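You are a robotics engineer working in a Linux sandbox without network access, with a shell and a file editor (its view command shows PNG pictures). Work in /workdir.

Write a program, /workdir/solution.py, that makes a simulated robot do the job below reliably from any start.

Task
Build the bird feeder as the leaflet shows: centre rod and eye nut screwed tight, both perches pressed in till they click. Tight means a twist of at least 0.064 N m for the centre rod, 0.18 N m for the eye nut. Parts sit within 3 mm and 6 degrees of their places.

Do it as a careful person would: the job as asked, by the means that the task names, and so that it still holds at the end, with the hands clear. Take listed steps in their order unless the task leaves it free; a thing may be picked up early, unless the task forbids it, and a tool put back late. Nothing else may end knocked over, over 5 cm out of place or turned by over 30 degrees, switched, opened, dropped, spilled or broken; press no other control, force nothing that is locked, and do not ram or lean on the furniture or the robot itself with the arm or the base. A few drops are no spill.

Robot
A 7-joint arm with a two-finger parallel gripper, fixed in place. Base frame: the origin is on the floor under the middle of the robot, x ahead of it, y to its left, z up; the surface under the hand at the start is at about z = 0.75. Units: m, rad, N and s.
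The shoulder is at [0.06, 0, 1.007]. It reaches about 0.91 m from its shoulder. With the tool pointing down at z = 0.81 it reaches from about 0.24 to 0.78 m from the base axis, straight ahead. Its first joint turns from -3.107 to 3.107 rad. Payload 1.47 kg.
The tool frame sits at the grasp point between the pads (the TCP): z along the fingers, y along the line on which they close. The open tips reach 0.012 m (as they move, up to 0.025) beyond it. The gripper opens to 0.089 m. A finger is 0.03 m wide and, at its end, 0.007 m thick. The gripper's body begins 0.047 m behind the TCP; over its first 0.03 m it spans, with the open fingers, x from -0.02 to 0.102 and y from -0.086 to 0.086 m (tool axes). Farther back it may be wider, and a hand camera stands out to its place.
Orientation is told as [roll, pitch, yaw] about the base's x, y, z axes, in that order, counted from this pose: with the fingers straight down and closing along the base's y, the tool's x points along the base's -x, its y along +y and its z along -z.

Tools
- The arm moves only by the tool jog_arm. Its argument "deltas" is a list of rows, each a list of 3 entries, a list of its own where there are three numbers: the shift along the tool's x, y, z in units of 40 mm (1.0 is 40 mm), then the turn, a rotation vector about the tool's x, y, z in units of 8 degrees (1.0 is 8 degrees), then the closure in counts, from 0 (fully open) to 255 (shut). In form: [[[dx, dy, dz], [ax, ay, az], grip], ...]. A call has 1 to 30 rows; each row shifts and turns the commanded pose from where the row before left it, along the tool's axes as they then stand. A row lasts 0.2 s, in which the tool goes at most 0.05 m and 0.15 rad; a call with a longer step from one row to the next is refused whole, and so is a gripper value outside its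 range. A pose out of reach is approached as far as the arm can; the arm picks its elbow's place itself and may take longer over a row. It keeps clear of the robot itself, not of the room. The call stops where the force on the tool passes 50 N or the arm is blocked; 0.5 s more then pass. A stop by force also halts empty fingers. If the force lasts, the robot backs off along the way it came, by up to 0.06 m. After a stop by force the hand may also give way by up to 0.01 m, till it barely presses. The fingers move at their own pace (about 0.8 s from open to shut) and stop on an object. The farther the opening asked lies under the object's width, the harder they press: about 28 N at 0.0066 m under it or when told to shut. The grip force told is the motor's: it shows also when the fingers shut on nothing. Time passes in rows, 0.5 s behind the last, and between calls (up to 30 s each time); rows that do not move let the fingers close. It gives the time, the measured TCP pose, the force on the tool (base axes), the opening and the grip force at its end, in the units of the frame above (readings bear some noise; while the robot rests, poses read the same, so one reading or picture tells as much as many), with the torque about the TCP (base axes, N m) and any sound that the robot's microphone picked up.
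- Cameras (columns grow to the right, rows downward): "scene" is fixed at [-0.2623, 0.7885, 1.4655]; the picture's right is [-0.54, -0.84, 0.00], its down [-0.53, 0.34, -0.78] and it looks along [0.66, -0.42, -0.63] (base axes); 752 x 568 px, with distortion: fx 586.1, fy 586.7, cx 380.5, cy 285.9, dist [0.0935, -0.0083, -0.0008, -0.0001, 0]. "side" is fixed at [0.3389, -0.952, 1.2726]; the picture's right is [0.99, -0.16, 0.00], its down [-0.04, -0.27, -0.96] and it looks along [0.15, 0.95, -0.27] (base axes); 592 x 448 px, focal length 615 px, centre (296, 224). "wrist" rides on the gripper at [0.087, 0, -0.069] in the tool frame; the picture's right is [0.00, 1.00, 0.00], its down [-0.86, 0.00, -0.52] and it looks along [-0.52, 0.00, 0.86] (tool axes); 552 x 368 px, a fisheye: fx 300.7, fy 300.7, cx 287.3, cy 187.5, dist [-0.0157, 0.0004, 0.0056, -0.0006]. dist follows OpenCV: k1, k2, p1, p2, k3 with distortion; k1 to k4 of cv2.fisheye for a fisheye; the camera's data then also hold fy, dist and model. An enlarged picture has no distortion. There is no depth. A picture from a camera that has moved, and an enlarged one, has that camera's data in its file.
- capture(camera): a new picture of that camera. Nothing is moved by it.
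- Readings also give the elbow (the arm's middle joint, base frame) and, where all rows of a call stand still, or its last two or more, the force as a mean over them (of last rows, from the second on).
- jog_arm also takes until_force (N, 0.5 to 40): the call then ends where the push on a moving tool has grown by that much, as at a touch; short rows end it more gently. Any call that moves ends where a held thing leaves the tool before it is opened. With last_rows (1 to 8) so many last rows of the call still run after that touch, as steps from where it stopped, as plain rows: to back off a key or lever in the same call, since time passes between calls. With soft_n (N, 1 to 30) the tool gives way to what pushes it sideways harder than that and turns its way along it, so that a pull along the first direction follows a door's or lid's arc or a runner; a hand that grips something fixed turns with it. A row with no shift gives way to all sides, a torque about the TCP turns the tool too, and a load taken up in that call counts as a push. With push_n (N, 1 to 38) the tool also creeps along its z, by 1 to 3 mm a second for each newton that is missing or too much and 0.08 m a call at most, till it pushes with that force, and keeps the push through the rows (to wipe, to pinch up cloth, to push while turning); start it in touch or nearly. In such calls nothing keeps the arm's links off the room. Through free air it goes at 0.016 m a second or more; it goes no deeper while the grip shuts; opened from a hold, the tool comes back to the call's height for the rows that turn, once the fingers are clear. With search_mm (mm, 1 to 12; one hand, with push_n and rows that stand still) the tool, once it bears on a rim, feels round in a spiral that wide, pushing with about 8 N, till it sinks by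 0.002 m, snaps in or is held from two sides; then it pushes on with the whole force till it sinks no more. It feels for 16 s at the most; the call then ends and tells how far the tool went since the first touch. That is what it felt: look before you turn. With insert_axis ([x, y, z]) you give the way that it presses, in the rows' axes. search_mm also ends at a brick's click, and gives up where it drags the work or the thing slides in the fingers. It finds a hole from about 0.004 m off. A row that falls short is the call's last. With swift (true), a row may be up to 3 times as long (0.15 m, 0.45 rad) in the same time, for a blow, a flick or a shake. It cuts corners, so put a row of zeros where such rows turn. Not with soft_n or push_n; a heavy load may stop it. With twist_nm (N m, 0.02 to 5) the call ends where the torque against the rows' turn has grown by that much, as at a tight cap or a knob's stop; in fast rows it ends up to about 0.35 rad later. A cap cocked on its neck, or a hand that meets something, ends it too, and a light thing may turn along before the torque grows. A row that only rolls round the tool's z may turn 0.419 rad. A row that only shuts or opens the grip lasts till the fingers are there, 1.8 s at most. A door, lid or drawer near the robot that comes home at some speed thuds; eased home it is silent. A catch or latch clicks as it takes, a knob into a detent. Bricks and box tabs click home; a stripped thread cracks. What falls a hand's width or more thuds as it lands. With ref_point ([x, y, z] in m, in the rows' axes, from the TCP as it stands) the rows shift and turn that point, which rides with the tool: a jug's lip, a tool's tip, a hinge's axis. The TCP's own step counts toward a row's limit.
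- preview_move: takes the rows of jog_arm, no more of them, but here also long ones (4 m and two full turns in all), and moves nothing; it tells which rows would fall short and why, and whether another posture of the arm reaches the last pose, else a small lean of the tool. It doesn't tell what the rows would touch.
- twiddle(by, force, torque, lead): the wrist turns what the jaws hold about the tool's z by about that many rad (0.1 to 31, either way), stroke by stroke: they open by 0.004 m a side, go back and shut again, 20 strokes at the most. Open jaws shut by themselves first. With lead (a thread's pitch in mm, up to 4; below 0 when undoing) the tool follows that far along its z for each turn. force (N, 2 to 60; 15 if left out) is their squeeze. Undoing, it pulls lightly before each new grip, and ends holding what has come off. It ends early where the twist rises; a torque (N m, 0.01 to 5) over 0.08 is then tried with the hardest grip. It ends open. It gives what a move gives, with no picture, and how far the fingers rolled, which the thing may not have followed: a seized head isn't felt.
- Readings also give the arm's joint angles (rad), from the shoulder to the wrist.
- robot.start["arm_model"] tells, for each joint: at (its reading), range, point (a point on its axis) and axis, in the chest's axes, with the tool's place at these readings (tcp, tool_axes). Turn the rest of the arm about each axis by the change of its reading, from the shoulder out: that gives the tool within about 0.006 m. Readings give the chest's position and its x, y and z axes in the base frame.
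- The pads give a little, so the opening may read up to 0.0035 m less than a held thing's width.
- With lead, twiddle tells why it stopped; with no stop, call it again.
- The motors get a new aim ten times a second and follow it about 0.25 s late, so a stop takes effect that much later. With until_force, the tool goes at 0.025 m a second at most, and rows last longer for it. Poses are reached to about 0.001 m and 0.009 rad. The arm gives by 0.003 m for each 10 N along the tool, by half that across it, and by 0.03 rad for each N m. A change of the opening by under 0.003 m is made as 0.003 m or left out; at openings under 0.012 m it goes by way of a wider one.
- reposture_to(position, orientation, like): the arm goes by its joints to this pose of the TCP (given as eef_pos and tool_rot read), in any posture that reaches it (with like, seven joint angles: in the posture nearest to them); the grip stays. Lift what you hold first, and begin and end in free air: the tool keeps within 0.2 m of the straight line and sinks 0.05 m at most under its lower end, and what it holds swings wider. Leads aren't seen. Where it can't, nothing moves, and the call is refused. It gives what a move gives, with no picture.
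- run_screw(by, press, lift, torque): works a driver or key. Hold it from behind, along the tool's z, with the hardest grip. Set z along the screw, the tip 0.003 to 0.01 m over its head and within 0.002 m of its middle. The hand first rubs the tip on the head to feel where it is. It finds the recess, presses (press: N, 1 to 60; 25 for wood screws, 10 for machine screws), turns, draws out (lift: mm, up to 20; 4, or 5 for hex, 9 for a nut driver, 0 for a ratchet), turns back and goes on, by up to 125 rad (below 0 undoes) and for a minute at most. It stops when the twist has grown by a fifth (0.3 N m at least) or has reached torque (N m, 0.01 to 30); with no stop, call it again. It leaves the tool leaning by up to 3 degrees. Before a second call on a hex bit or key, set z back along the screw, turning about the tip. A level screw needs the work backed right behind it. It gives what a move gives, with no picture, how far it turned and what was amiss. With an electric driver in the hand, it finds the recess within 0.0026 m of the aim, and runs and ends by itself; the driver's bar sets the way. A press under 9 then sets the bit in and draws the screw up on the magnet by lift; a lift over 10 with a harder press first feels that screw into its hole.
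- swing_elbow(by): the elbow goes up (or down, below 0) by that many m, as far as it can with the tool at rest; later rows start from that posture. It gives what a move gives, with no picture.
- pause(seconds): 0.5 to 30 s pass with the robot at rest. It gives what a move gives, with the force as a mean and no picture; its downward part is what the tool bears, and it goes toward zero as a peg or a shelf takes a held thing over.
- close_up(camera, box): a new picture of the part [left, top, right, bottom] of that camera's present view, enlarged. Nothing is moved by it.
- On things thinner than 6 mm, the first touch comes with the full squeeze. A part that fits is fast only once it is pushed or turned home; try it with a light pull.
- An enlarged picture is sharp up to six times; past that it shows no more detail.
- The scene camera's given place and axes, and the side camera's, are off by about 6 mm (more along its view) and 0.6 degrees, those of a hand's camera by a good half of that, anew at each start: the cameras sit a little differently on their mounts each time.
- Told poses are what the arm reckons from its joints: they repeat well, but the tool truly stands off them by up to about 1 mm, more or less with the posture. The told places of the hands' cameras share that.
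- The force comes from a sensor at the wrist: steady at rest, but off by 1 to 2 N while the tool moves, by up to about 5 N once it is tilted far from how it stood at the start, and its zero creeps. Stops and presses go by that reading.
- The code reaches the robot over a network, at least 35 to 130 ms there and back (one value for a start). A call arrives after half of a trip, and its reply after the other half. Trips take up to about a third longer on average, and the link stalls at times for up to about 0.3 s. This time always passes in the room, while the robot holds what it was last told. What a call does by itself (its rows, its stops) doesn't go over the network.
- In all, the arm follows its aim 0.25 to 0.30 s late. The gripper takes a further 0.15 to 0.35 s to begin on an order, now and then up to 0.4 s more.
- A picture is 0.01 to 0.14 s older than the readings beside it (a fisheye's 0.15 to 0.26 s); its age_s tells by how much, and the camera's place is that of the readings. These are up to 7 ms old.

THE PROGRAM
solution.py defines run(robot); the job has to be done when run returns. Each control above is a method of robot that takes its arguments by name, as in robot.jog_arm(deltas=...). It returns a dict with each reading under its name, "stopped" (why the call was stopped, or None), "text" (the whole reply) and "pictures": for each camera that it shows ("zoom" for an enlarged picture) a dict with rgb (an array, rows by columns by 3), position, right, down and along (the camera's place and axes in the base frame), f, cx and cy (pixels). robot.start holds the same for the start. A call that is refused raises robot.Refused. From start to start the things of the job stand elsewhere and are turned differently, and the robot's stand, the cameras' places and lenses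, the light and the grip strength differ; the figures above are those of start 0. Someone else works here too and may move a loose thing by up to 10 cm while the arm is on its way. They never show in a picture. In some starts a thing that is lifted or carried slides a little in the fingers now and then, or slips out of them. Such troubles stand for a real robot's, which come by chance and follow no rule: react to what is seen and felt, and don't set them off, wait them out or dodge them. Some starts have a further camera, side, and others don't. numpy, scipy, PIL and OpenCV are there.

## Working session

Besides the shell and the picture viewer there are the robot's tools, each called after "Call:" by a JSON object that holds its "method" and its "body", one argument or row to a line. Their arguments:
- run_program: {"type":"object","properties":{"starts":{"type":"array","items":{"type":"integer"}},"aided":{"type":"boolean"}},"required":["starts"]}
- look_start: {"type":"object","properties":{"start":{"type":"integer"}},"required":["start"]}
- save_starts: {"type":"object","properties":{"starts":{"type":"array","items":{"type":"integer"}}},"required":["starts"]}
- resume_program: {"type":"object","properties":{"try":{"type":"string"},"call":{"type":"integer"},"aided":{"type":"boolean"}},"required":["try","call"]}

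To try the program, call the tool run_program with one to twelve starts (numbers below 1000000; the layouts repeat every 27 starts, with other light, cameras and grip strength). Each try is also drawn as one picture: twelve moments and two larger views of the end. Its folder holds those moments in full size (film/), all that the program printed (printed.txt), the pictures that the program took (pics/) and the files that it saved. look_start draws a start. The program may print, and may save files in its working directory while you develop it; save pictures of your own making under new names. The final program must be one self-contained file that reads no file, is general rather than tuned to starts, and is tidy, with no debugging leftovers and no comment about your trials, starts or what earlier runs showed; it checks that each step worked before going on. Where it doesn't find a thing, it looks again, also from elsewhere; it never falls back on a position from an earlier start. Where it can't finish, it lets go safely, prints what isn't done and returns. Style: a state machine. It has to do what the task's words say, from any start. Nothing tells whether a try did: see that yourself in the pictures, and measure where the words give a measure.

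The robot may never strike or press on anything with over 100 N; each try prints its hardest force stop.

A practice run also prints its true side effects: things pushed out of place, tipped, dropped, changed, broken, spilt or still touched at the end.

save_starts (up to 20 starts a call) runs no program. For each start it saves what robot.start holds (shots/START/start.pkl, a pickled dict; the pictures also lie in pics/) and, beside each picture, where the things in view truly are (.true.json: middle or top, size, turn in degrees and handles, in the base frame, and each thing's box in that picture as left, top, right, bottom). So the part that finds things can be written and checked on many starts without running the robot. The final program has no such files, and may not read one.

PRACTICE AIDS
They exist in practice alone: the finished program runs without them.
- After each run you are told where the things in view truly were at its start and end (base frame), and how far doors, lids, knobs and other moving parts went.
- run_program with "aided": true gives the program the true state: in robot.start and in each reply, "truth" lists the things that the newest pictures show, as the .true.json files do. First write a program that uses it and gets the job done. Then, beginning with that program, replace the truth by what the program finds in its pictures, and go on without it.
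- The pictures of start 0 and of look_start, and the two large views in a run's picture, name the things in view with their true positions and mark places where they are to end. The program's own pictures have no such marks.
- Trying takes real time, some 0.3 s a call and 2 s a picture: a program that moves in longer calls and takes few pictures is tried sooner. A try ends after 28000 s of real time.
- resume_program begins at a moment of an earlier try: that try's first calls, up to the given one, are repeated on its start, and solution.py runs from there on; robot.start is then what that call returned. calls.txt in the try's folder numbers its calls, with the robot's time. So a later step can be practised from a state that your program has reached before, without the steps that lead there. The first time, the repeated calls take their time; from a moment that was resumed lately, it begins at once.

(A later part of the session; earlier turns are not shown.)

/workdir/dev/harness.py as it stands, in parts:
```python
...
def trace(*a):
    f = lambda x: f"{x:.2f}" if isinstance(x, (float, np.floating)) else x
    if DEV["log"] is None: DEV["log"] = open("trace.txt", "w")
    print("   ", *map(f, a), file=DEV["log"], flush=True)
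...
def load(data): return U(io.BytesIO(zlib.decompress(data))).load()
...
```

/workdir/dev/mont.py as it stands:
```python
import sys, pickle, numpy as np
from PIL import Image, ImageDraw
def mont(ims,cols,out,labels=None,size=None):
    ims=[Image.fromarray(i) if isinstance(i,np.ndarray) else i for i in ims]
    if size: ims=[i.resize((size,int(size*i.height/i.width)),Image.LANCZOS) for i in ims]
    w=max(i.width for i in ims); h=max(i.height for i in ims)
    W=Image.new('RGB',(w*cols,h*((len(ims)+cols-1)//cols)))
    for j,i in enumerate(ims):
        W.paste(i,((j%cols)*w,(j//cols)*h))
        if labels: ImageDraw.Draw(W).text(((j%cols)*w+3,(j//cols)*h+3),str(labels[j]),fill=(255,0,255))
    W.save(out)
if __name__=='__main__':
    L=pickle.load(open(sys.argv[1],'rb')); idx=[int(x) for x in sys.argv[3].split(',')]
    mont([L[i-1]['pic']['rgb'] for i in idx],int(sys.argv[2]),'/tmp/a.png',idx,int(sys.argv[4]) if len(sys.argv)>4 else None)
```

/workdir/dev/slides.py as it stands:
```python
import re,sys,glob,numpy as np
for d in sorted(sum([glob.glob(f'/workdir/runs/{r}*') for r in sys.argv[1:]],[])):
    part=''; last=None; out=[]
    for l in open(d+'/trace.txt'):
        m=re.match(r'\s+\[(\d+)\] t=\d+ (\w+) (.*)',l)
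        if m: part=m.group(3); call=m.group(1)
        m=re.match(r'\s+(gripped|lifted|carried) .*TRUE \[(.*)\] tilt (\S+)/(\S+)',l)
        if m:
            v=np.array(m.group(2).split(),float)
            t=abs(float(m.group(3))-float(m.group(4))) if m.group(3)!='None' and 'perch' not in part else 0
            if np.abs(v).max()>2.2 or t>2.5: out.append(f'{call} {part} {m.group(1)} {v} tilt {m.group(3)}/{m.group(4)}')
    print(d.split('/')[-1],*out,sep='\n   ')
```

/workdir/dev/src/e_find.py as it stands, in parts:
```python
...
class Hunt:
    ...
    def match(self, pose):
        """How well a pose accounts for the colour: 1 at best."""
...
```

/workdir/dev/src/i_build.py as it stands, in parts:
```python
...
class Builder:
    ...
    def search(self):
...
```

Call:
{"method": "run_program", "body": {
  "starts": [2,4,6,7,8,9,10,11,12,13,14,15],
  "aided": true
}}

```text
start 2: the program ran to its end; ended at 448 s after 318 calls; force stops 0; side effects: bf gable1 is still touched; picture: runs/020_start2/film.png
truly, at the start (base frame, m): seed wedge middle [0.057, 0.665, 0.78], turned -140.0 degrees; gable wall middle [0.088, 0.619, 0.82], turned -45.0 degrees; clear pane middle [0.182, 0.656, 0.796], turned -45.0 degrees; trough board middle [0.449, 0.081, 0.78], turned -45.0 degrees; seed cup middle [0.322, 0.195, 0.778], turned -165.0 degrees; gable wall middle [0.145, 0.562, 0.82], turned 135.0 degrees; clear pane middle [0.211, 0.684, 0.796], turned -45.0 degrees; trough board middle [0.477, 0.11, 0.78], turned -45.0 degrees; seed cup middle [0.502, 0.506, 0.766], turned 139.0 degrees; feeder roof middle [0.649, 0.266, 0.79], turned 51.0 degrees; centre rod middle [0.134, 0.438, 0.835], turned -45.0 degrees; perch middle [0.52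, 0.138, 0.775], turned -45.0 degrees; perch middle [0.545, 0.163, 0.775], turned -45.0 degrees; eye nut middle [0.525, 0.441, 0.758], turned 55.0 degrees; feeder floor middle [0.332, 0.389, 0.778], turned -45.0 degrees; feeder project board middle [0.329, 0.385, 0.764], turned -45.0 degrees
truly, at the end (base frame, m): seed wedge middle [0.332, 0.389, 0.786], turned 135.0 degrees; gable wall middle [0.293, 0.429, 0.822], turned -45.0 degrees; clear pane middle [0.183, 0.656, 0.796], turned -45.0 degrees; trough board middle [0.449, 0.081, 0.78], turned -45.0 degrees; seed cup middle [0.323, 0.195, 0.778], turned -165.0 degrees; gable wall middle [0.372, 0.35, 0.822], turned 135.0 degrees; clear pane middle [0.211, 0.685, 0.796], turned -45.0 degrees; trough board middle [0.477, 0.11, 0.78], turned -45.0 degrees; seed cup middle [0.502, 0.506, 0.766], turned 139.0 degrees; feeder roof middle [0.649, 0.266, 0.79], turned 51.0 degrees; centre rod middle [0.333, 0.389, 0.842], turned -60.0 degrees; perch middle [0.52, 0.138, 0.775], turned -45.0 degrees; perch middle [0.545, 0.163, 0.775], turned -45.0 degrees; eye nut middle [0.526, 0.442, 0.758], turned 56.0 degrees; feeder floor middle [0.333, 0.389, 0.778], turned -45.0 degrees; feeder project board middle [0.329, 0.385, 0.764], turned -45.0 degrees
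gave up second gable wall

start 4: the program ran to its end; ended at 496 s after 305 calls; force stops 0; side effects: bf gable2 is still touched; picture: runs/020_start4/film.png
truly, at the start (base frame, m): seed wedge middle [0.175, 0.488, 0.78], turned -67.0 degrees; gable wall middle [0.23, 0.619, 0.82], turned -45.0 degrees; clear pane middle [0.324, 0.656, 0.796], turned -45.0 degrees; trough board middle [0.59, 0.081, 0.78], turned -45.0 degrees; seed cup middle [0.405, 0.234, 0.778], turned -13.0 degrees; gable wall middle [0.286, 0.562, 0.82], turned 135.0 degrees; clear pane middle [0.352, 0.684, 0.796], turned -45.0 degrees; trough board middle [0.619, 0.11, 0.78], turned -45.0 degrees; seed cup middle [0.593, -0.012, 0.766], turned -43.0 degrees; feeder roof middle [0.805, 0.22, 0.79], turned -114.0 degrees; centre rod middle [0.276, 0.438, 0.835], turned -45.0 degrees; perch middle [0.661, 0.138, 0.775], turned -45.0 degrees; perch middle [0.687, 0.163, 0.775], turned -45.0 degrees; eye nut middle [0.416, 0.622, 0.769], turned -146.0 degrees; feeder floor middle [0.474, 0.389, 0.778], turned -45.0 degrees; feeder project board middle [0.47, 0.385, 0.764], turned -45.0 degrees
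truly, at the end (base frame, m): seed wedge middle [0.473, 0.389, 0.786], turned -45.0 degrees; gable wall middle [0.23, 0.619, 0.82], turned -45.0 degrees; clear pane middle [0.324, 0.656, 0.796], turned -45.0 degrees; trough board middle [0.59, 0.081, 0.78], turned -45.0 degrees; seed cup middle [0.405, 0.234, 0.778], turned -13.0 degrees; gable wall middle [0.507, 0.343, 0.83], turned 135.0 degrees; clear pane middle [0.352, 0.684, 0.796], turned -45.0 degrees; trough board middle [0.619, 0.11, 0.78], turned -45.0 degrees; seed cup middle [0.593, -0.012, 0.766], turned -43.0 degrees; feeder roof middle [0.805, 0.22, 0.79], turned -114.0 degrees; centre rod middle [0.473, 0.389, 0.842], turned -36.0 degrees; perch middle [0.661, 0.138, 0.775], turned -45.0 degrees; perch middle [0.687, 0.163, 0.775], turned -45.0 degrees; eye nut middle [0.416, 0.622, 0.769], turned -146.0 degrees; feeder floor middle [0.473, 0.389, 0.778], turned -45.0 degrees; feeder project board middle [0.47, 0.385, 0.764], turned -45.0 degrees
gave up first gable wall

start 6: the program ran to its end; ended at 1146 s after 746 calls; force stops 0; side effects: none; picture: runs/020_start6/film.png
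truly, at the start (base frame, m): seed wedge middle [0.011, 0.601, 0.78], turned -2.0 degrees; gable wall middle [0.124, 0.654, 0.82], turned -45.0 degrees; clear pane middle [0.218, 0.692, 0.796], turned -45.0 degrees; trough board middle [0.484, 0.117, 0.78], turned -45.0 degrees; seed cup middle [0.35, 0.251, 0.778], turned 132.0 degrees; gable wall middle [0.18, 0.597, 0.82], turned 135.0 degrees; clear pane middle [0.246, 0.72, 0.796], turned -45.0 degrees; trough board middle [0.513, 0.145, 0.78], turned -45.0 degrees; seed cup middle [0.553, 0.33, 0.778], turned 31.0 degrees; feeder roof middle [0.694, 0.287, 0.79], turned 65.0 degrees; centre rod middle [0.17, 0.474, 0.835], turned -45.0 degrees; perch middle [0.555, 0.173, 0.775], turned -45.0 degrees; perch middle [0.581, 0.199, 0.775], turned -45.0 degrees; eye nut middle [0.285, 0.262, 0.764], turned 93.0 degrees; feeder floor middle [0.368, 0.424, 0.778], turned -45.0 degrees; feeder project board middle [0.364, 0.421, 0.764], turned -45.0 degrees
truly, at the end (base frame, m): seed wedge middle [0.366, 0.424, 0.786], turned 135.0 degrees; gable wall middle [0.326, 0.464, 0.822], turned -45.0 degrees; clear pane middle [0.39, 0.447, 0.824], turned -45.0 degrees; trough board middle [0.324, 0.382, 0.782], turned -45.0 degrees; seed cup middle [0.299, 0.49, 0.784], turned -104.0 degrees; gable wall middle [0.406, 0.384, 0.822], turned 135.0 degrees; clear pane middle [0.342, 0.399, 0.824], turned -45.0 degrees; trough board middle [0.407, 0.466, 0.782], turned -45.0 degrees; seed cup middle [0.432, 0.357, 0.784], turned 170.0 degrees; feeder roof middle [0.365, 0.425, 0.872], turned 135.0 degrees; centre rod middle [0.366, 0.424, 0.842], turned -46.0 degrees; perch middle [0.307, 0.365, 0.793], turned -45.0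 degrees; perch middle [0.425, 0.483, 0.793], turned -45.0 degrees; eye nut middle [0.366, 0.424, 0.925], turned -175.0 degrees; feeder floor middle [0.366, 0.424, 0.778], turned -45.0 degrees; feeder project board middle [0.364, 0.42, 0.764], turned -45.0 degrees

start 7: the program ran to its end; ended at 494 s after 331 calls; force stops 0; side effects: bf gable1 is still touched; picture: runs/020_start7/film.png
truly, at the start (base frame, m): seed wedge middle [0.28, 0.4, 0.78], turned 68.0 degrees; gable wall middle [0.194, 0.513, 0.82], turned -45.0 degrees; clear pane middle [0.289, 0.55, 0.796], turned -45.0 degrees; trough board middle [0.555, -0.025, 0.78], turned -45.0 degrees; seed cup middle [0.61, 0.313, 0.778], turned 93.0 degrees; gable wall middle [0.251, 0.456, 0.82], turned 135.0 degrees; clear pane middle [0.317, 0.578, 0.796], turned -45.0 degrees; trough board middle [0.583, 0.004, 0.78], turned -45.0 degrees; seed cup middle [0.527, 0.388, 0.778], turned 60.0 degrees; feeder roof middle [0.691, 0.153, 0.79], turned -45.0 degrees; centre rod middle [0.24, 0.332, 0.835], turned -45.0 degrees; perch middle [0.626, 0.032, 0.775], turned -45.0 degrees; perch middle [0.651, 0.057, 0.775], turned -45.0 degrees; eye nut middle [0.201, 0.303, 0.769], turned 28.0 degrees; feeder floor middle [0.438, 0.283, 0.778], turned -45.0 degrees; feeder project board middle [0.435, 0.279, 0.764], turned -45.0 degrees
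truly, at the end (base frame, m): seed wedge middle [0.438, 0.283, 0.786], turned 135.0 degrees; gable wall middle [0.395, 0.32, 0.831], turned -46.0 degrees; clear pane middle [0.288, 0.55, 0.796], turned -45.0 degrees; trough board middle [0.555, -0.025, 0.78], turned -45.0 degrees; seed cup middle [0.61, 0.313, 0.778], turned 93.0 degrees; gable wall middle [0.477, 0.243, 0.822], turned 134.0 degrees; clear pane middle [0.317, 0.579, 0.796], turned -45.0 degrees; trough board middle [0.583, 0.004, 0.78], turned -45.0 degrees; seed cup middle [0.527, 0.388, 0.778], turned 60.0 degrees; feeder roof middle [0.691, 0.154, 0.79], turned -45.0 degrees; centre rod middle [0.438, 0.283, 0.842], turned -72.0 degrees; perch middle [0.626, 0.032, 0.775], turned -45.0 degrees; perch middle [0.651, 0.057, 0.775], turned -45.0 degrees; eye nut middle [0.201, 0.303, 0.769], turned 28.0 degrees; feeder floor middle [0.438, 0.283, 0.778], turned -45.0 degrees; feeder project board middle [0.435, 0.279, 0.764], turned -45.0 degrees
gave up second gable wall

start 8: the program ran to its end; ended at 1210 s after 827 calls; force stops 0; side effects: none; picture: runs/020_start8/film.png
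truly, at the start (base frame, m): seed wedge middle [0.209, 0.361, 0.78], turned 143.0 degrees; gable wall middle [0.23, 0.548, 0.82], turned -45.0 degrees; clear pane middle [0.324, 0.585, 0.796], turned -45.0 degrees; trough board middle [0.59, 0.011, 0.78], turned -45.0 degrees; seed cup middle [0.458, 0.127, 0.778], turned 57.0 degrees; gable wall middle [0.286, 0.491, 0.82], turned 135.0 degrees; clear pane middle [0.352, 0.614, 0.796], turned -45.0 degrees; trough board middle [0.619, 0.039, 0.78], turned -45.0 degrees; seed cup middle [0.585, 0.426, 0.778], turned -20.0 degrees; feeder roof middle [0.726, 0.189, 0.79], turned -45.0 degrees; centre rod middle [0.276, 0.368, 0.835], turned -45.0 degrees; perch middle [0.661, 0.067, 0.775], turned -45.0 degrees; perch middle [0.687, 0.093, 0.775], turned -45.0 degrees; eye nut middle [0.411, 0.507, 0.769], turned 19.0 degrees
truly, at the end (base frame, m): seed wedge middle [0.472, 0.319, 0.786], turned 135.0 degrees; gable wall middle [0.433, 0.358, 0.822], turned -45.0 degrees; clear pane middle [0.497, 0.342, 0.824], turned -45.0 degrees; trough board middle [0.431, 0.277, 0.782], turned 135.0 degrees; seed cup middle [0.406, 0.385, 0.784], turned -48.0 degrees; gable wall middle [0.512, 0.279, 0.822], turned 135.0 degrees; clear pane middle [0.448, 0.295, 0.824], turned -45.0 degrees; trough board middle [0.514, 0.36, 0.782], turned -45.0 degrees; seed cup middle [0.538, 0.253, 0.784], turned 115.0 degrees; feeder roof middle [0.472, 0.319, 0.872], turned -45.0 degrees; centre rod middle [0.472, 0.318, 0.842], turned -75.0 degrees; perch middle [0.413, 0.259, 0.793], turned -45.0 degrees; perch middle [0.532, 0.378, 0.793], turned -45.0 degrees; eye nut middle [0.472, 0.318, 0.925], turned -49.0 degrees; feeder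 floor middle [0.472, 0.318, 0.778], turned -45.0 degrees; feeder project board middle [0.47, 0.315, 0.764], turned -45.0 degrees

start 9: the program ran to its end; ended at 1370 s after 816 calls; force stops 0; side effects: none; picture: runs/020_start9/film.png
truly, at the start (base frame, m): seed wedge middle [0.182, 0.395, 0.78], turned -60.0 degrees; gable wall middle [0.088, 0.689, 0.82], turned -45.0 degrees; clear pane middle [0.182, 0.727, 0.796], turned -45.0 degrees; trough board middle [0.449, 0.152, 0.78], turned -45.0 degrees; seed cup middle [0.221, 0.283, 0.766], turned -40.0 degrees; gable wall middle [0.145, 0.633, 0.82], turned 135.0 degrees; clear pane middle [0.211, 0.755, 0.796], turned -45.0 degrees; trough board middle [0.477, 0.18, 0.78], turned -45.0 degrees; seed cup middle [0.513, 0.403, 0.778], turned 56.0 degrees; feeder roof middle [0.672, 0.344, 0.784], turned -55.0 degrees; centre rod middle [0.134, 0.509, 0.835], turned -45.0 degrees; perch middle [0.52, 0.209, 0.775], turned -45.0 degrees; perch middle [0.545, 0.234, 0.775], turned -45.0 degrees; eye nut middle [0.081, 0.503, 0.769], turned -62.0 degrees; feeder floor middle [0.332, 0.46, 0.778], turned -45.0 degrees; feeder project board middle [0.329, 0.456, 0.764], turned -45.0 degrees
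truly, at the end (base frame, m): seed wedge middle [0.333, 0.46, 0.786], turned -45.0 degrees; gable wall middle [0.293, 0.5, 0.822], turned -45.0 degrees; clear pane middle [0.357, 0.484, 0.824], turned -45.0 degrees; trough board middle [0.291, 0.418, 0.782], turned -45.0 degrees; seed cup middle [0.266, 0.527, 0.784], turned -60.0 degrees; gable wall middle [0.373, 0.42, 0.822], turned 135.0 degrees; clear pane middle [0.309, 0.436, 0.824], turned -45.0 degrees; trough board middle [0.374, 0.502, 0.782], turned 135.0 degrees; seed cup middle [0.399, 0.394, 0.784], turned 9.0 degrees; feeder roof middle [0.672, 0.344, 0.784], turned -55.0 degrees; centre rod middle [0.333, 0.46, 0.842], turned -60.0 degrees; perch middle [0.273, 0.401, 0.793], turned -45.0 degrees; perch middle [0.392, 0.519, 0.793], turned -45.0 degrees; eye nut middle [0.333, 0.46, 0.925], turned 137.0 degrees; feeder floor middle [0.333, 0.46, 0.778], turned -45.0 degrees; feeder project board middle [0.329, 0.456, 0.764], turned -45.0 degrees
gave up roof

start 10: the program ran to its end; ended at 787 s after 567 calls; force stops 0; side effects: bf perch2 is still touched; picture: runs/020_start10/film.png
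truly, at the start (base frame, m): seed wedge middle [0.282, 0.22, 0.78], turned -102.0 degrees; gable wall middle [0.159, 0.548, 0.82], turned -45.0 degrees; clear pane middle [0.253, 0.585, 0.796], turned -45.0 degrees; trough board middle [0.52, 0.011, 0.78], turned -45.0 degrees; seed cup middle [0.577, 0.334, 0.778], turned 99.0 degrees; gable wall middle [0.216, 0.491, 0.82], turned 135.0 degrees; clear pane middle [0.281, 0.614, 0.796], turned -45.0 degrees; trough board middle [0.548, 0.039, 0.78], turned -45.0 degrees; seed cup middle [0.394, 0.104, 0.778], turned 4.0 degrees; feeder roof middle [0.655, 0.189, 0.79], turned -45.0 degrees; centre rod middle [0.205, 0.368, 0.835], turned -45.0 degrees; perch middle [0.59, 0.067, 0.775], turned -45.0 degrees; perch middle [0.616, 0.093, 0.775], turned -45.0 degrees; eye nut middle [0.232, 0.425, 0.769], turned 28.0 degrees; feeder floor middle [0.403, 0.318, 0.778], turned -45.0 degrees; feeder project board middle [0.4, 0.315, 0.764], turned -45.0 degrees
truly, at the end (base frame, m): seed wedge middle [0.403, 0.319, 0.79], turned -45.0 degrees; gable wall middle [0.362, 0.358, 0.827], turned -45.0 degrees; clear pane middle [0.425, 0.342, 0.83], turned -45.0 degrees; trough board middle [0.362, 0.278, 0.784], turned -45.0 degrees; seed cup middle [0.469, 0.253, 0.788], turned 42.0 degrees; gable wall middle [0.442, 0.279, 0.827], turned 135.0 degrees; clear pane middle [0.378, 0.293, 0.826], turned -45.0 degrees; trough board middle [0.445, 0.362, 0.789], turned -45.0 degrees; seed cup middle [0.336, 0.386, 0.788], turned -166.0 degrees; feeder roof middle [0.656, 0.189, 0.79], turned -45.0 degrees; centre rod middle [0.401, 0.318, 0.846], turned -44.0 degrees; perch middle [0.59, 0.067, 0.775], turned -45.0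 degrees; perch middle [0.462, 0.379, 0.801], turned -45.0 degrees; eye nut middle [0.233, 0.425, 0.769], turned 28.0 degrees; feeder floor middle [0.403, 0.32, 0.782], turned -45.0 degrees; feeder project board middle [0.4, 0.315, 0.764], turned -45.0 degrees
gave up first perch

start 11: the program ran to its end; ended at 442 s after 345 calls; force stops 0; side effects: bf gable1 is still touched; picture: runs/020_start11/film.png
truly, at the start (base frame, m): seed wedge middle [0.069, 0.426, 0.78], turned 96.0 degrees; gable wall middle [0.159, 0.548, 0.82], turned -45.0 degrees; clear pane middle [0.253, 0.585, 0.796], turned -45.0 degrees; trough board middle [0.52, 0.011, 0.78], turned -45.0 degrees; seed cup middle [0.432, 0.003, 0.766], turned -42.0 degrees; gable wall middle [0.216, 0.491, 0.82], turned 135.0 degrees; clear pane middle [0.281, 0.614, 0.796], turned -45.0 degrees; trough board middle [0.548, 0.039, 0.78], turned -45.0 degrees; seed cup middle [0.602, -0.046, 0.778], turned 155.0 degrees; feeder roof middle [0.725, 0.159, 0.786], turned -43.0 degrees; centre rod middle [0.205, 0.368, 0.835], turned -45.0 degrees; perch middle [0.59, 0.067, 0.775], turned -45.0 degrees; perch middle [0.616, 0.093, 0.775], turned -45.0 degrees; eye nut middle [0.258, 0.45, 0.769], turned 60.0 degrees; feeder floor middle [0.403, 0.318, 0.778], turned -45.0 degrees; feeder project board middle [0.4, 0.315, 0.764], turned -45.0 degrees
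truly, at the end (base frame, m): seed wedge middle [0.404, 0.319, 0.786], turned -45.0 degrees; gable wall middle [0.361, 0.354, 0.83], turned -45.0 degrees; clear pane middle [0.253, 0.586, 0.796], turned -45.0 degrees; trough board middle [0.52, 0.011, 0.78], turned -45.0 degrees; seed cup middle [0.432, 0.003, 0.766], turned -42.0 degrees; gable wall middle [0.444, 0.279, 0.822], turned 135.0 degrees; clear pane middle [0.282, 0.614, 0.796], turned -45.0 degrees; trough board middle [0.548, 0.039, 0.78], turned -45.0 degrees; seed cup middle [0.602, -0.046, 0.778], turned 155.0 degrees; feeder roof middle [0.726, 0.161, 0.785], turned -43.0 degrees; centre rod middle [0.404, 0.318, 0.844], turned 150.0 degrees; perch middle [0.591, 0.067, 0.775], turned -45.0 degrees; perch middle [0.616, 0.093, 0.775], turned -45.0 degrees; eye nut middle [0.258, 0.45, 0.769], turned 60.0 degrees; feeder floor middle [0.404, 0.318, 0.778], turned -45.0 degrees; feeder project board middle [0.4, 0.315, 0.764], turned -45.0 degrees
gave up second gable wall

start 12: the program ran to its end; ended at 914 s after 606 calls; force stops 0; side effects: bf perch2 is still touched; picture: runs/020_start12/film.png
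truly, at the start (base frame, m): seed wedge middle [0.322, 0.261, 0.78], turned 61.0 degrees; gable wall middle [0.45, 0.275, 0.82], turned -90.0 degrees; clear pane middle [0.543, 0.235, 0.796], turned -90.0 degrees; trough board middle [0.325, -0.36, 0.78], turned -90.0 degrees; seed cup middle [0.365, -0.222, 0.778], turned -143.0 degrees; gable wall middle [0.45, 0.195, 0.82], turned 90.0 degrees; clear pane middle [0.583, 0.235, 0.796], turned -90.0 degrees; trough board middle [0.365, -0.36, 0.78], turned -90.0 degrees; seed cup middle [0.321, 0.001, 0.778], turned -1.0 degrees; feeder roof middle [0.593, -0.376, 0.784], turned -101.0 degrees; centre rod middle [0.355, 0.115, 0.835], turned -90.0 degrees; perch middle [0.415, -0.37, 0.775], turned -90.0 degrees; perch middle [0.451, -0.37, 0.775], turned -90.0 degrees; eye nut middle [0.592, -0.166, 0.769], turned 10.0 degrees; feeder floor middle [0.46, -0.06, 0.778], turned -90.0 degrees; feeder project board middle [0.455, -0.06, 0.764], turned -90.0 degrees
truly, at the end (base frame, m): seed wedge middle [0.46, -0.061, 0.79], turned -90.0 degrees; gable wall middle [0.457, -0.004, 0.827], turned -90.0 degrees; clear pane middle [0.491, -0.06, 0.83], turned -90.0 degrees; trough board middle [0.401, -0.061, 0.784], turned -90.0 degrees; seed cup middle [0.459, 0.033, 0.788], turned -101.0 degrees; gable wall middle [0.458, -0.117, 0.827], turned 90.0 degrees; clear pane middle [0.423, -0.06, 0.826], turned -90.0 degrees; trough board middle [0.519, -0.06, 0.789], turned -90.0 degrees; seed cup middle [0.46, -0.156, 0.788], turned -105.0 degrees; feeder roof middle [0.593, -0.376, 0.784], turned -101.0 degrees; centre rod middle [0.457, -0.061, 0.846], turned -89.0 degrees; perch middle [0.415, -0.37, 0.775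], turned -90.0 degrees; perch middle [0.543, -0.06, 0.801], turned -90.0 degrees; eye nut middle [0.592, -0.166, 0.769], turned 10.0 degrees; feeder floor middle [0.46, -0.061, 0.782], turned -90.0 degrees; feeder project board middle [0.455, -0.06, 0.764], turned -90.0 degrees
gave up first perch

start 13: the program ran to its end; ended at 681 s after 495 calls; force stops 0; side effects: bf cup2 is still touched; picture: runs/020_start13/film.png
truly, at the start (base frame, m): seed wedge middle [0.066, 0.476, 0.78], turned 149.0 degrees; gable wall middle [0.088, 0.619, 0.82], turned -45.0 degrees; clear pane middle [0.182, 0.656, 0.796], turned -45.0 degrees; trough board middle [0.449, 0.081, 0.78], turned -45.0 degrees; seed cup middle [0.282, 0.213, 0.778], turned -141.0 degrees; gable wall middle [0.145, 0.562, 0.82], turned 135.0 degrees; clear pane middle [0.211, 0.684, 0.796], turned -45.0 degrees; trough board middle [0.477, 0.11, 0.78], turned -45.0 degrees; seed cup middle [0.477, 0.445, 0.778], turned -42.0 degrees; feeder roof middle [0.663, 0.204, 0.787], turned -140.0 degrees; centre rod middle [0.134, 0.438, 0.835], turned -45.0 degrees; perch middle [0.52, 0.138, 0.775], turned -45.0 degrees; perch middle [0.545, 0.163, 0.775], turned -45.0 degrees; eye nut middle [0.286, 0.677, 0.765], turned 146.0 degrees; feeder floor middle [0.332, 0.389, 0.778], turned -45.0 degrees; feeder project board middle [0.329, 0.385, 0.764], turned -45.0 degrees
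truly, at the end (base frame, m): seed wedge middle [0.332, 0.387, 0.786], turned 135.0 degrees; gable wall middle [0.292, 0.427, 0.822], turned -45.0 degrees; clear pane middle [0.355, 0.412, 0.824], turned -45.0 degrees; trough board middle [0.291, 0.346, 0.782], turned -45.0 degrees; seed cup middle [0.282, 0.213, 0.778], turned -141.0 degrees; gable wall middle [0.372, 0.347, 0.822], turned 135.0 degrees; clear pane middle [0.307, 0.363, 0.824], turned 135.0 degrees; trough board middle [0.374, 0.429, 0.782], turned -45.0 degrees; seed cup middle [0.399, 0.32, 0.785], turned -103.0 degrees; feeder roof middle [0.664, 0.203, 0.786], turned -139.0 degrees; centre rod middle [0.332, 0.387, 0.842], turned -46.0 degrees; perch middle [0.52, 0.138, 0.775], turned -45.0 degrees; perch middle [0.545, 0.163, 0.775], turned -45.0 degrees; eye nut middle [0.286, 0.677, 0.765], turned 146.0 degrees; feeder floor middle [0.332, 0.387, 0.778], turned -45.0 degrees; feeder project board middle [0.329, 0.385, 0.764], turned -45.0 degrees
gave up first seed cup

start 14: the program ran to its end; ended at 1503 s after 983 calls; force stops 0; side effects: none; picture: runs/020_start14/film.png
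truly, at the start (base frame, m): seed wedge middle [0.281, 0.624, 0.78], turned 37.0 degrees; gable wall middle [0.124, 0.654, 0.82], turned -45.0 degrees; clear pane middle [0.218, 0.692, 0.796], turned -45.0 degrees; trough board middle [0.484, 0.117, 0.78], turned -45.0 degrees; seed cup middle [0.254, 0.256, 0.766], turned -43.0 degrees; gable wall middle [0.18, 0.597, 0.82], turned 135.0 degrees; clear pane middle [0.246, 0.72, 0.796], turned -45.0 degrees; trough board middle [0.513, 0.145, 0.78], turned -45.0 degrees; seed cup middle [0.332, 0.234, 0.778], turned 94.0 degrees; feeder roof middle [0.624, 0.323, 0.79], turned -138.0 degrees; centre rod middle [0.17, 0.474, 0.835], turned -45.0 degrees; perch middle [0.555, 0.173, 0.775], turned -45.0 degrees; perch middle [0.581, 0.199, 0.775], turned -45.0 degrees; eye nut middle [0.192, 0.341, 0.763], turned -5.0 degrees
truly, at the end (base frame, m): seed wedge middle [0.369, 0.424, 0.786], turned -45.0 degrees; gable wall middle [0.329, 0.463, 0.822], turned -45.0 degrees; clear pane middle [0.392, 0.448, 0.824], turned -45.0 degrees; trough board middle [0.327, 0.382, 0.782], turned 135.0 degrees; seed cup middle [0.435, 0.357, 0.784], turned 135.0 degrees; gable wall middle [0.408, 0.384, 0.822], turned 135.0 degrees; clear pane middle [0.344, 0.4, 0.824], turned -45.0 degrees; trough board middle [0.41, 0.465, 0.782], turned 135.0 degrees; seed cup middle [0.303, 0.49, 0.784], turned 45.0 degrees; feeder roof middle [0.368, 0.424, 0.872], turned 135.0 degrees; centre rod middle [0.369, 0.423, 0.842], turned 31.0 degrees; perch middle [0.309, 0.364, 0.793], turned -45.0 degrees; perch middle [0.428, 0.483, 0.793], turned -45.0 degrees; eye nut middle [0.369, 0.423, 0.925], turned -86.0 degrees; feeder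 floor middle [0.369, 0.423, 0.778], turned -45.0 degrees; feeder project board middle [0.364, 0.421, 0.764], turned -45.0 degrees

start 15: the program ran to its end; ended at 373 s after 207 calls; force stops 0; side effects: bf wedge is still touched; picture: runs/020_start15/film.png
truly, at the start (base frame, m): seed wedge middle [0.081, 0.585, 0.779], turned 131.0 degrees; gable wall middle [0.159, 0.548, 0.82], turned -45.0 degrees; clear pane middle [0.253, 0.585, 0.796], turned -45.0 degrees; trough board middle [0.52, 0.011, 0.78], turned -45.0 degrees; seed cup middle [0.605, 0.303, 0.778], turned 124.0 degrees; gable wall middle [0.216, 0.491, 0.82], turned 135.0 degrees; clear pane middle [0.281, 0.614, 0.796], turned -45.0 degrees; trough board middle [0.548, 0.039, 0.78], turned -45.0 degrees; seed cup middle [0.437, 0.13, 0.778], turned -42.0 degrees; feeder roof middle [0.689, 0.213, 0.784], turned 138.0 degrees; centre rod middle [0.205, 0.368, 0.835], turned -45.0 degrees; perch middle [0.59, 0.067, 0.775], turned -45.0 degrees; perch middle [0.616, 0.093, 0.775], turned -45.0 degrees; eye nut middle [0.436, 0.525, 0.76], turned -127.0 degrees; feeder floor middle [0.403, 0.318, 0.778], turned -45.0 degrees; feeder project board middle [0.4, 0.315, 0.764], turned -45.0 degrees
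truly, at the end (base frame, m): seed wedge middle [0.089, 0.456, 0.78], turned 120.0 degrees; gable wall middle [0.159, 0.548, 0.82], turned -45.0 degrees; clear pane middle [0.253, 0.585, 0.796], turned -45.0 degrees; trough board middle [0.52, 0.011, 0.78], turned -45.0 degrees; seed cup middle [0.605, 0.303, 0.778], turned 124.0 degrees; gable wall middle [0.216, 0.491, 0.82], turned 135.0 degrees; clear pane middle [0.281, 0.614, 0.796], turned -45.0 degrees; trough board middle [0.548, 0.039, 0.78], turned -45.0 degrees; seed cup middle [0.437, 0.13, 0.778], turned -42.0 degrees; feeder roof middle [0.689, 0.213, 0.784], turned 138.0 degrees; centre rod middle [0.404, 0.318, 0.842], turned -45.0 degrees; perch middle [0.59, 0.067, 0.775], turned -45.0 degrees; perch middle [0.616, 0.093, 0.775], turned -45.0 degrees; eye nut middle [0.436, 0.525, 0.76], turned -128.0 degrees; feeder project board middle [0.4, 0.315, 0.764], turned -45.0 degrees; feeder floor middle [0.404, 0.318, 0.778], turned -45.0 degrees
gave up seed wedge
```

```bash
cd /workdir/runs; python /workdir/dev/slides.py 020; cat > /workdir/dev/sb.py <<'E'
import re,sys,glob
for d in sorted(sum([glob.glob(f'/workdir/runs/{r}*') for r in sys.argv[1:]],[])):
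    head=''; out=[]; last=None
    for l in open(d+'/trace.txt'):
        m=re.match(r'\s+\[(\d+)\] t=(\d+) (\w+) (.*)',l)
        if m: head=f'{m.group(1)} {m.group(3)} {m.group(4)}'
        elif re.search('SETBACK|GIVE UP|thud|crack|Error|NOTE',l):
            if (l,head.split()[1:])!=last: out.append(head+': '+l.strip()[:90])
            last=(l,head.split()[1:])
    print(d.split('/')[-1],l.strip(),*out,sep='\n   ')
E
python /workdir/dev/sb.py 020
```

```text
020_start10
   132 seed wedge gripped [0.6 0.3 2.6] tilt 0/1
   141 seed wedge carried [0.9 0.7 2.9] tilt 1/0
   390 first seed cup gripped [ 0.5 -0.5  2.9] tilt 0/1
   400 first seed cup carried [-0.1  0.3  2.3] tilt 1/0
   427 second seed cup gripped [ 0.4 -0.2  2.9] tilt 0/1
   438 second seed cup carried [2.1 0.1 2.6] tilt 1/0
020_start11
   265 second gable wall carried [ 2.4 -0.1  7.8] tilt 6/0
   279 second gable wall carried [-3.2  0.4  4.2] tilt 2/0
   295 second gable wall carried [-4.3 -0.2  1.9] tilt 4/0
   308 second gable wall carried [-6.3 -0.1 -0.8] tilt 8/0
   321 second gable wall carried [-7.4 -0.1 -2.8] tilt 11/0
   334 second gable wall carried [-8.2  0.3 -3.6] tilt 12/0
020_start12
020_start13
   44 centre rod gripped [-0.5  0.2  2.9] tilt 0/0
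   55 centre rod carried [-0.5  0.5  2.7] tilt 0/0
   168 first gable wall gripped [ 1.4 -0.4  2.3] tilt 1/0
   201 second gable wall gripped [ 1.7 -0.6  2.5] tilt 0/0
   236 first pane gripped [1.1 0.3 3.9] tilt 1/0
   246 first pane carried [1.1 0.5 3.1] tilt 0/0
   278 second pane gripped [ 0.5 -0.4  3.4] tilt 1/1
   291 second pane carried [-0.1 -0.   2.3] tilt 1/1
   331 first trough board carried [ 0.2 -1.   0.8] tilt 3/0
   359 second trough board gripped [-1.  -0.8  1. ] tilt 4/0
   370 second trough board carried [-0.2 -1.3  1.5] tilt 3/0
   394 first seed cup gripped [0.4 0.1 4.6] tilt 0/3
   406 first seed cup carried [1.7 0.2 3.9] tilt 3/1
   419 first seed cup carried [ 1.  -0.4  4.8] tilt 3/0
   432 first seed cup carried [ 0.6 -0.1  4. ] tilt 3/0
   445 first seed cup carried [ 0.6 -0.1  4.8] tilt 3/0
   458 first seed cup carried [1.2 0.5 4.6] tilt 3/0
   471 first seed cup carried [0.5 0.1 4.4] tilt 3/0
   484 first seed cup carried [0.4 0.2 4.9] tilt 3/0
020_start14
   419 first trough board carried [-2.6  0.1 -0.3] tilt 0/0
   457 second trough board carried [-2.5  0.1 -0.5] tilt 1/0
   517 first seed cup carried [-0.6 -0.9  0.4] tilt 178/0
   762 eye nut carried [-0.8  0.6 -1.3] tilt 5/0
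020_start15
   168 seed wedge gripped [-1.3  0.3  6.1] tilt 92/9
   179 seed wedge carried [-0.7  0.4  5.6] tilt 90/0
   184 seed wedge carried [-0.9  0.5  6.6] tilt 90/0
   189 seed wedge carried [-0.9  0.   6.2] tilt 90/0
   194 seed wedge carried [-0.7  0.7  5.6] tilt 90/0
   199 seed wedge carried [-1.   0.2  6.1] tilt 90/0
   204 seed wedge carried [-0.8  0.6  5.5] tilt 90/0
020_start2
   146 seed wedge gripped [-2.5 -0.3  0.9] tilt 0/1
020_start4
   142 seed wedge gripped [ 3.4 -0.2  3. ] tilt 0/2
   151 seed wedge carried [3.4 1.2 2.3] tilt 2/0
   176 seed wedge carried [ 4.4  1.5 -0. ] tilt 3/0
   226 first gable wall carried [-1.7 -0.7  4.7] tilt 7/0
   239 first gable wall carried [-3.8 -0.8  5. ] tilt 10/0
   253 first gable wall carried [-4.7 -1.3  4.4] tilt 12/0
   267 first gable wall carried [-5.2 -0.9  4.4] tilt 11/0
   281 first gable wall carried [-5.6 -0.9  4.2] tilt 12/0
   294 first gable wall carried [-6.8 -0.5  4. ] tilt 14/0
020_start6
020_start7
   231 second gable wall gripped [-3.4 -0.1 -1.9] tilt 0/0
   241 second gable wall carried [-3.1  0.6 -2.3] tilt 0/0
   255 second gable wall carried [-4.8  1.  -2.6] tilt 3/0
   268 second gable wall carried [-5.2  0.4 -2.6] tilt 3/0
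   281 second gable wall carried [-6.   0.4 -2.6] tilt 4/0
   294 second gable wall carried [-6.   0.5 -2.6] tilt 5/0
   307 second gable wall carried [-5.7  0.9 -1.7] tilt 6/0
   320 second gable wall carried [-6.7  0.3 -2.5] tilt 6/0
020_start8
020_start9
   336 first trough board gripped [ 1.2 -0.1  0.6] tilt 3/0
   373 second trough board gripped [-1.1 -1.4 -0.3] tilt 3/0
   501 second seed cup carried [ 0.5 -0.1  1.5] tilt 180/0
   515 second seed cup carried [ 0.4 -0.2  0.9] tilt 180/0
   597 second perch carried [ 1.3  0.  -5.8] tilt 10/10
020_start10
   end 787.20
   482 press first perch: SETBACK it does not click
   567 give_up first perch: GIVE UP first perch
020_start11
   end 441.70
   270 tilt_in second gable wall: SETBACK it does not go in
   290 recover second gable wall: SETBACK the arm does not reach its aim
   300 tilt_in second gable wall: SETBACK it does not go in
   345 give_up second gable wall: GIVE UP second gable wall
020_start12
   end 914.20
   516 press first perch: SETBACK it does not click
   606 give_up first perch: GIVE UP first perch
020_start13
   end 681.40
   411 tilt_in first seed cup: SETBACK it does not go in
   495 give_up first seed cup: GIVE UP first seed cup
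020_start14
   end 1503.40
   721 take eye nut: SETBACK a pose is out of reach
   785 carry eye nut: SETBACK it slipped out of the fingers
   800 take eye nut: SETBACK it slipped out of the fingers
020_start15
   end 372.60
   152 carry seed wedge: heard: thud
   152 carry seed wedge: SETBACK it slipped out of the fingers
   179 set_down seed wedge: SETBACK something is in the way
   207 give_up seed wedge: GIVE UP seed wedge
020_start2
   end 448.30
   234 tilt_in second gable wall: SETBACK it does not go in
   318 give_up second gable wall: GIVE UP second gable wall
020_start4
   end 495.50
   156 lower seed wedge: SETBACK it does not go in
   218 tilt_in first gable wall: SETBACK it does not go in
   305 give_up first gable wall: GIVE UP first gable wall
020_start6
   end 1146.00
020_start7
   end 494.00
   143 carry seed wedge: SETBACK it slipped out of the fingers
   246 tilt_in second gable wall: SETBACK it does not go in
   331 give_up second gable wall: GIVE UP second gable wall
020_start8
   end 1210.00
020_start9
   end 1370.30
   409 take first seed cup: SETBACK it is not where it was
   506 tilt_in second seed cup: SETBACK it does not go in
   591 press second perch: SETBACK it does not click
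   621 take roof: SETBACK no grip was found
   696 give_up roof: GIVE UP roof
```

```bash
cd /workdir/dev
python - <<'E'
from core import *
import re
for s in [2,4,6,7,8,9,10,11,12,13,14,15]:
    r=f'020_start{s}'
    f=sorted(glob.glob(f'/workdir/runs/{r}/ck_*_survey.bin'))[0]
    b=load(open(f,'rb').read())[0]
    t=open(f'/workdir/runs/{r}/trace.txt').read()
    g=np.array([np.array(m.split(),float) for m in re.findall(r'gripped .*TRUE \[(.*?)\]',t)])
    print(s,'board z',round(b.bench.board[2,3]-762,1),'tilt',np.degrees(b.bench.board[:2,2]),re.search('miss.*',t).group(0),'grip med',np.median(g,0),g.std(0))
E
grep -A14 -E "^    \[2(17|18|19|2[0-9]|3[0-4])\] .* (take|line_up) second gable" ../runs/020_start2/trace.txt | cut -c1-150 | head -24; grep -B22 -m2 SETBACK ../runs/020_start4/trace.txt | tail -17| cut -c1-150;  grep -B22 -m2 SETBACK ../runs/020_start7/trace.txt | tail -19| cut -c1-150
```

```text
2 board z -0.1 tilt [-0.07  0.03] miss 0.10 [-0.93  2.23  8.83  0.22  0.31 -0.43] grip med [-1.6  -0.55  1.05] [0.98 0.4  0.67]
4 board z 1.1 tilt [ 0.09 -0.02] miss 0.13 [ 2.28  1.32 -1.38  0.26 -0.15  0.18] grip med [ 1.8 -0.2  1.3] [0.81 0.86 0.85]
6 board z 0.0 tilt [0.05 0.05] miss 0.09 [-1.7   0.8  -4.68 -0.18 -0.27  0.3 ] grip med [ 0.  -0.2  0.2] [0.72 0.85 0.74]
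7 board z -0.7 tilt [-0.12  0.11] miss 1.59 [ 4.55  3.36 -2.48  0.06 -0.44  0.68] grip med [-0.3 -0.1 -0.7] [1.47 0.41 0.56]
8 board z 0.8 tilt [-0.12  0.12] miss 0.13 [-0.51 -1.83 -3.44  0.02  0.08  0.06] grip med [0.6  0.35 0.95] [1.01 0.49 0.56]
9 board z 0.4 tilt [-0.07 -0.06] miss 0.10 [ 1.58 -1.73 -6.58  0.21  0.08  0.29] grip med [0.  0.  0.4] [1.15 0.42 0.46]
10 board z 0.7 tilt [ 0.01 -0.03] miss 0.14 [-0.84 -0.59 -2.13  0.14  0.11  0.04] grip med [ 0.2 -0.2  1.3] [0.76 0.48 0.89]
11 board z 0.3 tilt [-0.05 -0.04] miss 0.10 [ 0.66  2.12 -4.27  0.2   0.15  0.15] grip med [-0.5  0.1  1.4] [0.86 0.54 0.31]
12 board z -0.9 tilt [-0.01 -0.06] miss 0.11 [-0.19 -0.56  7.03  0.21  0.04  0.5 ] grip med [ 0.5  0.1 -0.6] [0.7 0.5 0.6]
13 board z 1.9 tilt [ 0.09 -0.06] miss 0.12 [ 1.44 -2.49 -6.48  0.22 -0.01  0.06] grip med [ 0.5 -0.4  2.5] [0.82 0.38 1.24]
14 board z -0.6 tilt [-0.04  0.09] miss 0.06 [ 2.16  0.82  7.45  0.19 -0.   -0.08] grip med [-0.6  0.3  0.1] [0.67 0.58 0.42]
15 board z 0.7 tilt [ 0.08 -0.14] miss 0.10 [ 0.49  4.06  2.43  0.28 -0.05 -0.24] grip med [-0.7  0.3  1.1] [0.53 0.14 2.38]
    [219] t=355 take second gable wall
    plan 0.40 True [  0. -18.  80.] [ 0.  0. -1.] 0.00
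    hover 0.82 [-0.09  0.29 -0.11  0.08 -0.06 -0.04]
    gap 12.00 [ 0.18 -0.79  0.97] [ 0.46  0.07  0.63  0.24 -0.05 -0.06] None
    gripped 0.79 [-0.12 -0.4   0.27 -0.09  0.04 -0.49] 12.00 TRUE [-1.7 -0.8  1.6] tilt 0/0
    [227] t=367 carry second gable wall
    [229] t=372 line_up second gable wall
    carried 0.78 [-0.53 -0.31  0.75 -0.01  0.32 -0.31] 12.00 TRUE [-1.2 -0.5  1.4] tilt 0/0
    floor 0.91 537.02 [ 0.33  0.37  0.1  -0.03 -0.02 -0.06]
    [234] t=373 tilt_in second gable wall
    down 1.92 [-0.21  0.5   1.92  0.1   0.21 -0.34] [-1.   -2.84  4.95] 12.00 
    SETBACK it does not go in
    [240] t=380 recover second gable wall
    [241] t=382 carry second gable wall
    [242] t=383 line_up second gable wall
    carried 0.78 [ 0.08 -0.23  0.64 -0.19  0.04 -0.22] 12.00 TRUE [-1.6  0.1  1.6] tilt 0/0
    floor 0.92 538.80 [ 0.12  0.23  0.02 -0.03 -0.02  0.  ]
    [247] t=384 tilt_in second gable wall
    down 1.87 [-0.2   0.27  1.87 -0.02  0.09  0.23] [-0.33 -1.8   4.4 ] 12.00 
    SETBACK it does not go in
    [253] t=392 recover second gable wall
    check 0.60 [-1.07 -0.29  0.14 -0.58  0.26 -0.04] TRUE [-2.3  2.2 -0.9] tilt 0/0
    [196] t=391 choose seed wedge
    [196] t=391 locate first gable wall
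    0.82
    moved [-0.93  0.73  0.11  0.   -0.04  0.  ]
    [202] t=400 take first gable wall
    plan 0.40 True [ 0. 18. 80.] [ 0.  0. -1.] 0.00
    hover 0.83 [ 0.27 -0.16  0.52 -0.05 -0.11 -0.06]
    gap 11.90 [ 0.12 -0.07  0.45] [ 0.22 -0.17  0.39  0.11 -0.13  0.13] None
    gripped 0.23 [-0.61  0.03  2.11 -0.24 -0.56  0.1 ] 11.90 TRUE [ 1.6 -1.3  1.3] tilt 1/0
    [210] t=411 carry first gable wall
    [213] t=417 line_up first gable wall
    carried 0.38 [ 0.25  0.45 -0.35 -0.17 -0.79  0.5 ] 11.90 TRUE [ 2.1 -0.5  1.2] tilt 0/0
    floor 0.92 598.09 [-0.52  0.54  0.48  0.01  0.02  0.03]
    [218] t=418 tilt_in first gable wall
    down 12.56 [-0.92  6.89 12.57  0.99  0.03  0.07] [ 0.23  1.56 17.17] 11.90 
    SETBACK it does not go in
    check 0.71 [-0.4   0.03 -0.55 -0.39  0.5  -0.19] TRUE [ 0.8 -0.9  0.3] tilt 0/0
    [220] t=381 choose first gable wall
    [220] t=381 locate second gable wall
    untwist 0.43 [-0.42  0.    0.43  0.   -0.02  0.    0.01] [-0.03  0.06 -0.32 -0.02  0.14  0.04] 2.00 None
    untwist 0.59 [-0.02  0.    0.04 -0.   -0.02  0.01  0.01] [ 0.18 -0.45 -0.33  0.04 -0.17 -0.23] 1.30 None
    0.52
    moved [ 0.89 -3.29 -0.46  0.01 -0.    0.11]
    [231] t=397 take second gable wall
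    plan 0.40 True [  0. -18.  80.] [ 0.  0. -1.] 0.00
    hover 0.79 [ 1.31 -0.32  0.19 -0.43 -0.32  0.34]
    gap 12.00 [0.35 0.   0.42] [ 0.4  -0.33  0.19 -0.16 -0.06 -0.04] None
    gripped 0.70 [-1.08  0.46 -1.23 -0.13 -1.45  0.28] 12.00 TRUE [-3.4 -0.1 -1.9] tilt 0/0
    [239] t=409 carry second gable wall
    [241] t=414 line_up second gable wall
    carried 0.71 [-1.39  0.41 -1.96 -0.05 -0.95  0.42] 12.00 TRUE [-3.1  0.6 -2.3] tilt 0/0
    floor 0.96 456.29 [ 1.   -1.13  0.1   0.01 -0.01  0.1 ]
    [246] t=415 tilt_in second gable wall
    down 8.99 [-0.72  0.19  8.99 -0.17  0.22 -0.12] [-0.06  0.31  0.62] 12.00 
    SETBACK it does not go in
```

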